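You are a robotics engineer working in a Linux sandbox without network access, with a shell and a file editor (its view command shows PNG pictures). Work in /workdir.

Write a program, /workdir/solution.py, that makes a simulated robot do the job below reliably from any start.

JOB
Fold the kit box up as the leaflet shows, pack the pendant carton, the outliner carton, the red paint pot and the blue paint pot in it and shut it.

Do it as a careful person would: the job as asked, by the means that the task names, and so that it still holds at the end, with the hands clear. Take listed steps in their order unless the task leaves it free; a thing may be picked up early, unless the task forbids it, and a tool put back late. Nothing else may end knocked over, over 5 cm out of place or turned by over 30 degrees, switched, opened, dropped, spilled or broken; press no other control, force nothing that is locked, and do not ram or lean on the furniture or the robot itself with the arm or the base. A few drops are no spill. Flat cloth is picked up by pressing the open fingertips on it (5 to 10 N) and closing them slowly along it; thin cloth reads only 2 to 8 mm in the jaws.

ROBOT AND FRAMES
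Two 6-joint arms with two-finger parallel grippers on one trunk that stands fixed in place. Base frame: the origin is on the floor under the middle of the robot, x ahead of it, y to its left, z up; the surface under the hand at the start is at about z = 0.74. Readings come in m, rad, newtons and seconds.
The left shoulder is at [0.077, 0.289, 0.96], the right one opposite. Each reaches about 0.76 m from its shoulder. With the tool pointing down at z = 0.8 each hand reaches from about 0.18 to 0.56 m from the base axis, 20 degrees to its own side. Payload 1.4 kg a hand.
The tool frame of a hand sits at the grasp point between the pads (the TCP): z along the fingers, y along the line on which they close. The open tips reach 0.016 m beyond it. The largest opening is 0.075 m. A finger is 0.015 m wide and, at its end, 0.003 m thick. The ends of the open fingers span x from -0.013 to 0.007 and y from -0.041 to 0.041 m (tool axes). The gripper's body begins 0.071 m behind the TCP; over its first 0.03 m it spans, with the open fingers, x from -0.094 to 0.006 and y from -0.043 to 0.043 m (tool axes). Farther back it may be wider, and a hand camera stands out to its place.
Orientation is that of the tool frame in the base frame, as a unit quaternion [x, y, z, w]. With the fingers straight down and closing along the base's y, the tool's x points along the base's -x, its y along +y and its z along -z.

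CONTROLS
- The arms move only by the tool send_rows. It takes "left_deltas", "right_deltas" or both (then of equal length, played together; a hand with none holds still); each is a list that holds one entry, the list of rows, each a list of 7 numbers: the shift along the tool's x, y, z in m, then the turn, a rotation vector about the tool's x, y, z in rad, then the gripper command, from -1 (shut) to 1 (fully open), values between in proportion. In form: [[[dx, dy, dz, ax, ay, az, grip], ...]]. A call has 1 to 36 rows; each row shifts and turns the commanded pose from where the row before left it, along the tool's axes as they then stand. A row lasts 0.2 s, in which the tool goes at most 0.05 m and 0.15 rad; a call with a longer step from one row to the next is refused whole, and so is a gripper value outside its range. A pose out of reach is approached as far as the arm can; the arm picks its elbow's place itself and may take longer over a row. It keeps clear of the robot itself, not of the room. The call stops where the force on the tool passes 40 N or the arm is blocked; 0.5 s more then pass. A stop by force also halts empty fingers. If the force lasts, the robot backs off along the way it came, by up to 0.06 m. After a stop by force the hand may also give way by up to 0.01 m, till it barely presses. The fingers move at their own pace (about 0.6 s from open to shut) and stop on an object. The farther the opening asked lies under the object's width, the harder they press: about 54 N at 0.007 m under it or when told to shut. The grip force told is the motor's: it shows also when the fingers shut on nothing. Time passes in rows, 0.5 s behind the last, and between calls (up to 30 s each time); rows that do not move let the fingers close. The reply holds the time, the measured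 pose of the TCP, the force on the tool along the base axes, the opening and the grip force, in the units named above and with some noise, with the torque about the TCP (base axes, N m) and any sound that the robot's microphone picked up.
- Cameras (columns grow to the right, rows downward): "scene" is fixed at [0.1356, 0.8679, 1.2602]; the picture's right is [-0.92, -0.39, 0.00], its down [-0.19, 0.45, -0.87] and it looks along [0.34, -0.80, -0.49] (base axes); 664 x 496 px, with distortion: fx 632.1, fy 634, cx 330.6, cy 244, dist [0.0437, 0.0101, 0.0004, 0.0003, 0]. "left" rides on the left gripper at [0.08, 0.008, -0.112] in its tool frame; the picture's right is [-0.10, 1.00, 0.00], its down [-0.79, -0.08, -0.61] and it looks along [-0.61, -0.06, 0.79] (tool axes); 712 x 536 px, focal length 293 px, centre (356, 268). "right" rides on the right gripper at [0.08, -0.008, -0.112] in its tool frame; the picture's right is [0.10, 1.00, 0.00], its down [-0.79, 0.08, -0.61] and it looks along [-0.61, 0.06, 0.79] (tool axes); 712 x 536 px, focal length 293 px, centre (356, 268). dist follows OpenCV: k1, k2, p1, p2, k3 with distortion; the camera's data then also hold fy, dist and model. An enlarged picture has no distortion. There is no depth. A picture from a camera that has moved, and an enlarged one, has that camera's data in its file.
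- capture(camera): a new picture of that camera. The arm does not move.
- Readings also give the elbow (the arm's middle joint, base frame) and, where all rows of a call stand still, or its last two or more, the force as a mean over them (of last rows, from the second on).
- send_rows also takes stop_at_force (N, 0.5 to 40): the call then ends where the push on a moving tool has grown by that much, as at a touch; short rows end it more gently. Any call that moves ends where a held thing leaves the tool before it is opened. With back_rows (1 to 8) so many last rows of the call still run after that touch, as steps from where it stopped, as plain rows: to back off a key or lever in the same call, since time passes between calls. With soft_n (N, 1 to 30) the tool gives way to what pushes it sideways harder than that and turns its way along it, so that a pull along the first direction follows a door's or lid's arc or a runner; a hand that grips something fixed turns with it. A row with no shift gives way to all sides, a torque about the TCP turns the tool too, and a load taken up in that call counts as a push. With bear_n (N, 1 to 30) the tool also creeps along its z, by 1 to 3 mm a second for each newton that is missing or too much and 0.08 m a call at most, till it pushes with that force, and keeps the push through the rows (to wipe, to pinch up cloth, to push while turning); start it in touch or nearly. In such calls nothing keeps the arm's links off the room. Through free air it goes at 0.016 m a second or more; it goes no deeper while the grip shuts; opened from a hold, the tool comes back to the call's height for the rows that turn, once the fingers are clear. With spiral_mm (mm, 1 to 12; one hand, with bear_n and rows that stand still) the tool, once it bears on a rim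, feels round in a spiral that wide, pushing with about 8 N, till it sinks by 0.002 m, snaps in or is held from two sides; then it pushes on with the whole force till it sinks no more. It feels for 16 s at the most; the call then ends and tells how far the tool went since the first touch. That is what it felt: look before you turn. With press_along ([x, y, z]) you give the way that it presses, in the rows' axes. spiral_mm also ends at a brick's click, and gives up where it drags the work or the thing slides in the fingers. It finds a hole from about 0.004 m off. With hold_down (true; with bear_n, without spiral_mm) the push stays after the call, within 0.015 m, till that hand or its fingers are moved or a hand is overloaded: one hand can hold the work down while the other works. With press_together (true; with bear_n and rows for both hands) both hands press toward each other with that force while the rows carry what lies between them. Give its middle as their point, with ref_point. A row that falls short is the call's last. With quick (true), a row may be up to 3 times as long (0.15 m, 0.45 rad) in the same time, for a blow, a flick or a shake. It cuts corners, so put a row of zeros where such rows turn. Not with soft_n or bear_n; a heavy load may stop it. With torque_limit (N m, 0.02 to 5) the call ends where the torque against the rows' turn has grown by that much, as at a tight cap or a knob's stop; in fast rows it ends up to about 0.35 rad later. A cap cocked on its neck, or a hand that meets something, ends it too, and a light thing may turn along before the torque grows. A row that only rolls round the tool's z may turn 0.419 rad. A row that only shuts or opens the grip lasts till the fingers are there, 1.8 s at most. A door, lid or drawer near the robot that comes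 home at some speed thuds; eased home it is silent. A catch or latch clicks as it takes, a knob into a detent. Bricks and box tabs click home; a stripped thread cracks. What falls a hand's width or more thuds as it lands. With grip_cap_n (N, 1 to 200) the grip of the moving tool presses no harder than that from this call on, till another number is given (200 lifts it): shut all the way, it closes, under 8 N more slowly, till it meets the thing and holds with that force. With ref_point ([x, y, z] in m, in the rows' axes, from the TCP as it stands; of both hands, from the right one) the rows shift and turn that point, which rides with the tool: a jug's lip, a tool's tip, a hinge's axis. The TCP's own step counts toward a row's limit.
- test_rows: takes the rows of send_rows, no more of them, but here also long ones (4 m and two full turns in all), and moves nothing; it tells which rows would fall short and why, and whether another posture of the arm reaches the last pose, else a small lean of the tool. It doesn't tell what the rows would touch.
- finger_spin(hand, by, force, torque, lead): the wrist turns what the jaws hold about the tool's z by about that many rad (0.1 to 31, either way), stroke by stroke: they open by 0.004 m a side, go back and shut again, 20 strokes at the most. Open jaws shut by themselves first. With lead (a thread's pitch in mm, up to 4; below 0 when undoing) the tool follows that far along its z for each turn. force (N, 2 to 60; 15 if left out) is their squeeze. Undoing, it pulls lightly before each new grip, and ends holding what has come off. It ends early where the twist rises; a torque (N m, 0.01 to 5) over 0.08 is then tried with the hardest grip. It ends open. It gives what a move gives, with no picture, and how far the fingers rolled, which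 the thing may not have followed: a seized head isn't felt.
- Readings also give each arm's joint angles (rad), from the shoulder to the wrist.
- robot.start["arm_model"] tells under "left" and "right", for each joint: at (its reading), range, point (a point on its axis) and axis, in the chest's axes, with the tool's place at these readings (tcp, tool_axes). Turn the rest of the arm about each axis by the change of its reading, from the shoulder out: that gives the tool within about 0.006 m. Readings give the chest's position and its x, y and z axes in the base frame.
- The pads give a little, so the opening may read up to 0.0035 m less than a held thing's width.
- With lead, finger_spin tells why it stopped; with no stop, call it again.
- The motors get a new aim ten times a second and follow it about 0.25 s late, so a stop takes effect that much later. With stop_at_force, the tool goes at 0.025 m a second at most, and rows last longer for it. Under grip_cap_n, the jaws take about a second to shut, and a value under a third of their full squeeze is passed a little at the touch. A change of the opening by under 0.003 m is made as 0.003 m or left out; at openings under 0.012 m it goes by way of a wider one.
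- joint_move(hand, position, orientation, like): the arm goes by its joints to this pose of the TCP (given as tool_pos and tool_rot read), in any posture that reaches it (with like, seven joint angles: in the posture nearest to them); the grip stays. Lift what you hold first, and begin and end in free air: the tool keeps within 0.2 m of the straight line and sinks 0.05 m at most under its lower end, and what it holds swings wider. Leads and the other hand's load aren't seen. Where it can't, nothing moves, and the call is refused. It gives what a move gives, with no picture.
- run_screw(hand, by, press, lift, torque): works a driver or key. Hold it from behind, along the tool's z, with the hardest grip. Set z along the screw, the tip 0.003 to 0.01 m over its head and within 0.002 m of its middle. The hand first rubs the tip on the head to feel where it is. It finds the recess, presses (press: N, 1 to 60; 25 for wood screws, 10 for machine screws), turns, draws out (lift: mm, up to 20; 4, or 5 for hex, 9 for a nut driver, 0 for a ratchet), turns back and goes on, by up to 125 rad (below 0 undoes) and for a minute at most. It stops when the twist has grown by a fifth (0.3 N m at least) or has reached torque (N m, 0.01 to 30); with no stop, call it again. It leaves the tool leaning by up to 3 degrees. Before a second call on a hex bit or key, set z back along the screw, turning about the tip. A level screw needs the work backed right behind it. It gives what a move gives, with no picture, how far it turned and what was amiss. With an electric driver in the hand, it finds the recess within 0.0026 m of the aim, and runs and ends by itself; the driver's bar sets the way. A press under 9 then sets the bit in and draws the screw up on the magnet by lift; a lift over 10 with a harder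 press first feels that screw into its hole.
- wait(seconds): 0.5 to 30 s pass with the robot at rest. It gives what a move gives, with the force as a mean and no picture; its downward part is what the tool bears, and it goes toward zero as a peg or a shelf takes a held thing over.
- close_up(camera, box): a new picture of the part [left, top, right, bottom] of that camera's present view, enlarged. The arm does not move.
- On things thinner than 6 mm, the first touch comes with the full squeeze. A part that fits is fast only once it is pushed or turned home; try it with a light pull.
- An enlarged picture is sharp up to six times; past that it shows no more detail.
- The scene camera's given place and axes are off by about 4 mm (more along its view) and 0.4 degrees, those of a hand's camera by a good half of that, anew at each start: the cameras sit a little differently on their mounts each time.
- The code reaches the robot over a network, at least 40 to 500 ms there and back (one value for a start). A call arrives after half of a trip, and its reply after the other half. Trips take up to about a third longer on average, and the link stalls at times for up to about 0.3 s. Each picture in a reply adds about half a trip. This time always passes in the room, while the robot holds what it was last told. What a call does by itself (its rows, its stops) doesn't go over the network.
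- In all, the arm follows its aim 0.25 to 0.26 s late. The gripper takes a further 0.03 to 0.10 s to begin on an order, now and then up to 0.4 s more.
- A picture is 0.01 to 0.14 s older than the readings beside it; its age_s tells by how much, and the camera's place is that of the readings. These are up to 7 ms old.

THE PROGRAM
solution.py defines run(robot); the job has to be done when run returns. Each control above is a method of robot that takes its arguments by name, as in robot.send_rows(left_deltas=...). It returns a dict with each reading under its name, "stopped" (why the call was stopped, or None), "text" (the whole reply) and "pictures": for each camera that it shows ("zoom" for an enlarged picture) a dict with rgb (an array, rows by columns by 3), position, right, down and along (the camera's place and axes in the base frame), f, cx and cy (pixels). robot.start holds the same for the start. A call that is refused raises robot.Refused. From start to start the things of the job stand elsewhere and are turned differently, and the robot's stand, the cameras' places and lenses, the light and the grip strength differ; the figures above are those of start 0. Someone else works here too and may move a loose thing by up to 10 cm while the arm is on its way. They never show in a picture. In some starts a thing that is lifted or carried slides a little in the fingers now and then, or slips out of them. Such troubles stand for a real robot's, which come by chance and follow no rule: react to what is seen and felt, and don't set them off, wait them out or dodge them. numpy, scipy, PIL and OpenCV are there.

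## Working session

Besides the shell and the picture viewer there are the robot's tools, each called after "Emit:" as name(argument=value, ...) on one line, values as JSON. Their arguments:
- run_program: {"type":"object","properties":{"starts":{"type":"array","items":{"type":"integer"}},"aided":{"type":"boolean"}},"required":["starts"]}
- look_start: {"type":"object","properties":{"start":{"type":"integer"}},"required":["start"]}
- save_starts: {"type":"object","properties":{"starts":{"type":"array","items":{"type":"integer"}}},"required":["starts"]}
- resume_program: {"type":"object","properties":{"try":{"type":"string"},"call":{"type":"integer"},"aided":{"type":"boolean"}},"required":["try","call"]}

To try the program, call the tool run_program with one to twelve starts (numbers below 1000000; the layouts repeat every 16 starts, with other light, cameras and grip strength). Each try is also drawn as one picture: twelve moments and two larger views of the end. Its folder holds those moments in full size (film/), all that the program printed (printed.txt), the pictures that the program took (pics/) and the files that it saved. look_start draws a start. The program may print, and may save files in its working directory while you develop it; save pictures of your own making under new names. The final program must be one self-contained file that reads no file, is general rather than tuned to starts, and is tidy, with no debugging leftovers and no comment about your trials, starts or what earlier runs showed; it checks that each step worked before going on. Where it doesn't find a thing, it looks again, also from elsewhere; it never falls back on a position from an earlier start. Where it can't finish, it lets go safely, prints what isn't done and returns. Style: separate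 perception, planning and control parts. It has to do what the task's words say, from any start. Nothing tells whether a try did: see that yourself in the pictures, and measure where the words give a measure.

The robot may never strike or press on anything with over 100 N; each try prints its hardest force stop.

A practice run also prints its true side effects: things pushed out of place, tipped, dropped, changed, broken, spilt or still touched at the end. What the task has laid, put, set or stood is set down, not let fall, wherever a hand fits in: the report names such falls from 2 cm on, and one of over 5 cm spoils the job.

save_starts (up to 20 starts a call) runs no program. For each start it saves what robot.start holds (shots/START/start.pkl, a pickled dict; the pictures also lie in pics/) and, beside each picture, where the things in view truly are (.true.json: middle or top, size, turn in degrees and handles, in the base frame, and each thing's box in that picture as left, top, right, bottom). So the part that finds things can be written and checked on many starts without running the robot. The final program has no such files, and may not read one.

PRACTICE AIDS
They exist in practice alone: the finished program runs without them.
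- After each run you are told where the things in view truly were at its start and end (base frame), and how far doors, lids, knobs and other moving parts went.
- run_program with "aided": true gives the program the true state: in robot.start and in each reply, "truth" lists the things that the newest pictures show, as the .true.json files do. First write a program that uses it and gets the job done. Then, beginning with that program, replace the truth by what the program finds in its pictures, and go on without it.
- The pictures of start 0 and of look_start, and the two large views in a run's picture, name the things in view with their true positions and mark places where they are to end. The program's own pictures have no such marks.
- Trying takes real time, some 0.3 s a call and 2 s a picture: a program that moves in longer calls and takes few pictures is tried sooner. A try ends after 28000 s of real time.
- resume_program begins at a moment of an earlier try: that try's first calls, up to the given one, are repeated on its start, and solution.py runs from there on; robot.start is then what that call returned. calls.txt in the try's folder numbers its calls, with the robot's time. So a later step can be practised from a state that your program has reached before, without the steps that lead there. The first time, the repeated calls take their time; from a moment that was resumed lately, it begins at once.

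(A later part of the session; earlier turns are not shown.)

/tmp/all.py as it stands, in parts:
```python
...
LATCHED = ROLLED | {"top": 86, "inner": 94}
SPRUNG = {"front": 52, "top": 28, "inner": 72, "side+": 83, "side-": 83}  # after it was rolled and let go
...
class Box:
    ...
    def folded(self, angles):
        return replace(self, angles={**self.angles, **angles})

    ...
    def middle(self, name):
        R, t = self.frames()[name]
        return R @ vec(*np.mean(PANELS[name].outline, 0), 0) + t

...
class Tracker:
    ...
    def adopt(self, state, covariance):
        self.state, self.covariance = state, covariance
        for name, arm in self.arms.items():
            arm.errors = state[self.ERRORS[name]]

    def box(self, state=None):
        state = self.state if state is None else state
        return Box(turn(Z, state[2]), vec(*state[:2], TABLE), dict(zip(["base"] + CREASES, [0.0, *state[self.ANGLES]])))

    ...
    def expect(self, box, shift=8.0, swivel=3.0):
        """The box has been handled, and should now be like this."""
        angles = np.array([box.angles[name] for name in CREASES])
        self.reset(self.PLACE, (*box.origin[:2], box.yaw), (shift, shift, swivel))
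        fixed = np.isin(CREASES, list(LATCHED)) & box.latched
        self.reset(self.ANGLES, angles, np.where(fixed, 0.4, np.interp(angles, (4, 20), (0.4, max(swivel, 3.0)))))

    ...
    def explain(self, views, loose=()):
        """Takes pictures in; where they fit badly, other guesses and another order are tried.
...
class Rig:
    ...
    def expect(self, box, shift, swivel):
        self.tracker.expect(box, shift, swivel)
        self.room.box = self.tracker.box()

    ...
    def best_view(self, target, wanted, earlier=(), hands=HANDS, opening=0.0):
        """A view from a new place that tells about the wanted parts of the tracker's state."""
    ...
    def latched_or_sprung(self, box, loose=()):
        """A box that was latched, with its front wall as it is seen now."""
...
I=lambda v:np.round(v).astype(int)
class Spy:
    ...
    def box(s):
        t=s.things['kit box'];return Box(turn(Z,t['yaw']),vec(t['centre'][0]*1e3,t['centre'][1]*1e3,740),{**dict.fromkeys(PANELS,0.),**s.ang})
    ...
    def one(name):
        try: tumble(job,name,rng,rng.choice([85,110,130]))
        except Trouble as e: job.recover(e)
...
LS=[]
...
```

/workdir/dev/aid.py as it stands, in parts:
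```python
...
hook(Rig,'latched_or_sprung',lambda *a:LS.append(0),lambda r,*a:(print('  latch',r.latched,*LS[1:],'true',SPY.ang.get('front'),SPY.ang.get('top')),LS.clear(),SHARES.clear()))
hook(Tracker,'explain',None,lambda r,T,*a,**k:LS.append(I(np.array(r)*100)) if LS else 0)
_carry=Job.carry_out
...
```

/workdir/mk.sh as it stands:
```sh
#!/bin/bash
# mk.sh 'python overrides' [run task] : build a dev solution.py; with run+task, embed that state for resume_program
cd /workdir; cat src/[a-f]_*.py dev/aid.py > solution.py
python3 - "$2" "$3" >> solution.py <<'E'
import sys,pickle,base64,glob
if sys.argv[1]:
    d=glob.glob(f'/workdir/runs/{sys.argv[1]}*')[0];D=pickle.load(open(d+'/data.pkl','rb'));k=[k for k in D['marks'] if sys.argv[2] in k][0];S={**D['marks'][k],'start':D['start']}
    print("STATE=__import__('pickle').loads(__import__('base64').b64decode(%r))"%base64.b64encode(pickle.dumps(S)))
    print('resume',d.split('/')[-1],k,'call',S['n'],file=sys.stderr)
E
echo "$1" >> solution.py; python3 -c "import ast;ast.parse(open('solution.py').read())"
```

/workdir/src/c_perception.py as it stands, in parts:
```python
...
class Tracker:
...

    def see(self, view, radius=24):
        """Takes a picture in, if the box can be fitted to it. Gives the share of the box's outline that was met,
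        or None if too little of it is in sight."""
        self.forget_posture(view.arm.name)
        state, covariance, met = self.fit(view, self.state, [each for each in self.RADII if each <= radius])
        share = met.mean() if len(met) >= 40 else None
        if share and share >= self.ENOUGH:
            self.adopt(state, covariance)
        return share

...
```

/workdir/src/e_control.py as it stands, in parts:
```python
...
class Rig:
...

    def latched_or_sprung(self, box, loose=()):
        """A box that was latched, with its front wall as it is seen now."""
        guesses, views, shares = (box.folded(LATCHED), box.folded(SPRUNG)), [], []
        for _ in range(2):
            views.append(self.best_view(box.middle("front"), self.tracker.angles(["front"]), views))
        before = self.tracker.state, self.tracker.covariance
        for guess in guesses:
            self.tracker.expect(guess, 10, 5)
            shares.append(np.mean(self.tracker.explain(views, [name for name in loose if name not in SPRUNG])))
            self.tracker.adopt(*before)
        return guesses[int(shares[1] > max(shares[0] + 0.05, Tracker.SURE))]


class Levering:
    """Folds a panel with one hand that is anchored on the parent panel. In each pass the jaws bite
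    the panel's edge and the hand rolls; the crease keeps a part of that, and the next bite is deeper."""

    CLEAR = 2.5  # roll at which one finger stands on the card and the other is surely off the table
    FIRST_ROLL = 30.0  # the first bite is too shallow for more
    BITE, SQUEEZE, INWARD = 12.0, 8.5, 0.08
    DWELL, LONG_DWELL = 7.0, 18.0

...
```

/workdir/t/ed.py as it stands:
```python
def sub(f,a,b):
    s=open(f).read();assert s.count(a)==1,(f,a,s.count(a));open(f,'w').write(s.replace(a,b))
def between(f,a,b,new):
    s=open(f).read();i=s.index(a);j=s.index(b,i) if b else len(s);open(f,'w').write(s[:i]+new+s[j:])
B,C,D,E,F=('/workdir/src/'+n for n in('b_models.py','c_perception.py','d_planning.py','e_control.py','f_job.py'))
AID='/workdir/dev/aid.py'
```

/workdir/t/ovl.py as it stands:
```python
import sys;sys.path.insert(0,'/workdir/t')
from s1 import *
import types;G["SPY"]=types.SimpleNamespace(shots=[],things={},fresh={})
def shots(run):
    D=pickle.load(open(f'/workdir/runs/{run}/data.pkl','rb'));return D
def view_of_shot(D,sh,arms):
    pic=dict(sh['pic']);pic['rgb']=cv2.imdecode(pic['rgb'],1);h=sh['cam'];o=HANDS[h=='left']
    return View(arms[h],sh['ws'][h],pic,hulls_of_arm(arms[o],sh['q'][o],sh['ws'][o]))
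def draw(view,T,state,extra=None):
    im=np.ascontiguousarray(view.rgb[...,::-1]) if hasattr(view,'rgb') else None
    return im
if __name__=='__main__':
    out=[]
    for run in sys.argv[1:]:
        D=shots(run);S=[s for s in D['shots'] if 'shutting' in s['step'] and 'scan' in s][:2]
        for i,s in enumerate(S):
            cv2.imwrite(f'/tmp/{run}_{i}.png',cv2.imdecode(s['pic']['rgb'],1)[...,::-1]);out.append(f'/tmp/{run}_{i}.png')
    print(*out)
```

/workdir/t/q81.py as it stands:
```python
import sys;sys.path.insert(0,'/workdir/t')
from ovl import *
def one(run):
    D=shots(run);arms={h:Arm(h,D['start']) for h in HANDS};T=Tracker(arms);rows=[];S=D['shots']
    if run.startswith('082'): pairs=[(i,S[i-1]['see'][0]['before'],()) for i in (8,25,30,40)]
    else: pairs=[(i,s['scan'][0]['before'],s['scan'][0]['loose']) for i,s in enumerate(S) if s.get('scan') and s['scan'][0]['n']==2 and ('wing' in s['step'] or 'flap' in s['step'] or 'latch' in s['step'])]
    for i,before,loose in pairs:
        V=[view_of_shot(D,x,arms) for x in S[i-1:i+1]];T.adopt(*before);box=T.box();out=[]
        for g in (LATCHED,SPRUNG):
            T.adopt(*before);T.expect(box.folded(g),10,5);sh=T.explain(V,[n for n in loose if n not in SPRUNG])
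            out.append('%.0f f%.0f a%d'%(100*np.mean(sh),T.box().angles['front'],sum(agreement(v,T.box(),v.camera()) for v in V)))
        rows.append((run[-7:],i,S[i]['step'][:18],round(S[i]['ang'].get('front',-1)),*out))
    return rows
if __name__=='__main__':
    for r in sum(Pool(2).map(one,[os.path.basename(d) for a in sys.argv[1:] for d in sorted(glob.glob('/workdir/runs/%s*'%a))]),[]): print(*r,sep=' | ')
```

```bash
cd /workdir && sed -i "s/S\[i-1\]\['see'\]\[0\]\['before'\]/S[i]['see'][0]['before']/" t/q81.py && time python3 t/q81.py 082 081 064_start28 064_start40 | grep -v seen
```

```text
start69 | 8 | lifting the wing+ | 52 | 71 f90 a110513 | 97 f53 a119240
start69 | 25 | folding the wing+ | 90 | 93 f90 a91690 | 87 f82 a91622
start69 | 30 | lifting the wing- | 90 | 93 f90 a87649 | 81 f77 a87704
start69 | 40 | folding the wing- | 90 | 89 f90 a136845 | 94 f88 a137889
start69 | 6 | latching the front | 52 | 59 f90 a100958 | 95 f51 a119537
start69 | 23 | lifting the wing+ | 51 | 82 f90 a167254 | 94 f51 a177515
start69 | 30 | lifting the wing+ | 51 | 74 f89 a222718 | 95 f53 a238477
start69 | 41 | lifting the wing+ | 51 | 69 f89 a209119 | 94 f51 a233685
start69 | 44 | lifting the wing+ | 51 | 76 f90 a187043 | 93 f51 a199519
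start69 | 48 | folding the wing+ | 51 | 66 f89 a241562 | 93 f55 a270555
start69 | 66 | lifting the wing- | 51 | 66 f90 a168119 | 96 f50 a191852
start69 | 77 | lifting the wing- | 51 | 66 f90 a168103 | 97 f49 a188910
start69 | 82 | lifting the wing- | 51 | 73 f90 a173216 | 93 f52 a176421
start69 | 88 | lifting the wing- | 51 | 71 f90 a178612 | 95 f53 a193432
start69 | 99 | lifting the wing- | 50 | 69 f89 a177278 | 93 f53 a197233
start69 | 102 | lifting the wing- | 50 | 56 f90 a179824 | 92 f51 a198378
start69 | 113 | lifting the wing- | 50 | 57 f90 a186729 | 92 f51 a196843
start69 | 116 | lifting the wing- | 50 | 56 f90 a179617 | 92 f51 a197773
start69 | 127 | lifting the wing- | 50 | 57 f90 a182934 | 92 f51 a195834
start28 | 78 | latching the front | 90 | 93 f90 a106249 | 77 f55 a99741
start28 | 85 | lifting the wing+ | 90 | 79 f90 a299055 | 89 f39 a301878
start28 | 93 | lifting the wing+ | 90 | 80 f90 a298992 | 89 f36 a304277
start28 | 97 | folding the wing+ | 90 | 90 f90 a257014 | 92 f87 a260471
start28 | 103 | lifting the wing- | 90 | 92 f90 a177571 | 90 f28 a179126
start28 | 106 | lifting the wing- | 90 | 90 f90 a174184 | 90 f28 a173854
start40 | 84 | latching the front | 90 | 88 f90 a136036 | 94 f86 a135498
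start40 | 93 | lifting the wing- | 90 | 79 f90 a222359 | 88 f34 a223821
start40 | 96 | folding the wing- | 90 | 89 f90 a199454 | 90 f88 a202066
start40 | 102 | lifting the wing+ | 90 | 86 f90 a156100 | 92 f22 a154528
start40 | 107 | lifting the wing+ | 90 | 97 f90 a181701 | 90 f20 a180740
start40 | 110 | folding the wing+ | 90 | 98 f90 a164619 | 81 f63 a154425
start40 | 115 | lifting the flap | 90 | 93 f90 a220073 | 95 f24 a222381
start40 | 118 | folding the flap | 90 | 91 f90 a171642 | 95 f33 a168196
real	1m26.383s
user	2m49.261s
sys	0m0.386s
```

```bash
cd /workdir/t && cat > e80.py <<'E'
from ed import *
between(E,'''    def latched_or_sprung(self''','''class Levering:''','''    def latched_or_sprung(self, box, loose=()):
        """A box that was latched, with its front wall as it is seen now."""
        views = []
        for _ in range(2):
            views.append(self.best_view(box.middle("front"), self.tracker.angles(["front"]), views))
        return box.folded(SPRUNG if self.tracker.shows_sprung(views, box, loose) else LATCHED)


''')
sub(C,'''    def see(self, view, radius=24):''','''    def shows_sprung(self, views, box, loose):
        """Whether pictures fit a front wall that has sprung open clearly better than a latched one."""
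        before, shares = (self.state, self.covariance), []
        for angles in (LATCHED, SPRUNG):
            self.expect(box.folded(angles), 10, 5)
            shares.append(np.mean(self.explain(views, [name for name in loose if name not in SPRUNG])))
            front = self.box().angles["front"]
            self.adopt(*before)
        return shares[1] > max(shares[0] + 0.1, self.SURE) and abs(front - SPRUNG["front"]) < 14

    def see(self, view, radius=24):''')
sub(AID,"LS.append(I(np.array(r)*100)) if LS","LS.append('%.0f/f%.0f'%(np.mean(r)*100,T.box().angles['front'])) if LS")
E
python3 e80.py && cd .. && ./fin.sh && ./mk.sh ''
```

```text
2969 lines; longest 120 over 130: 0 over 120: 0
```

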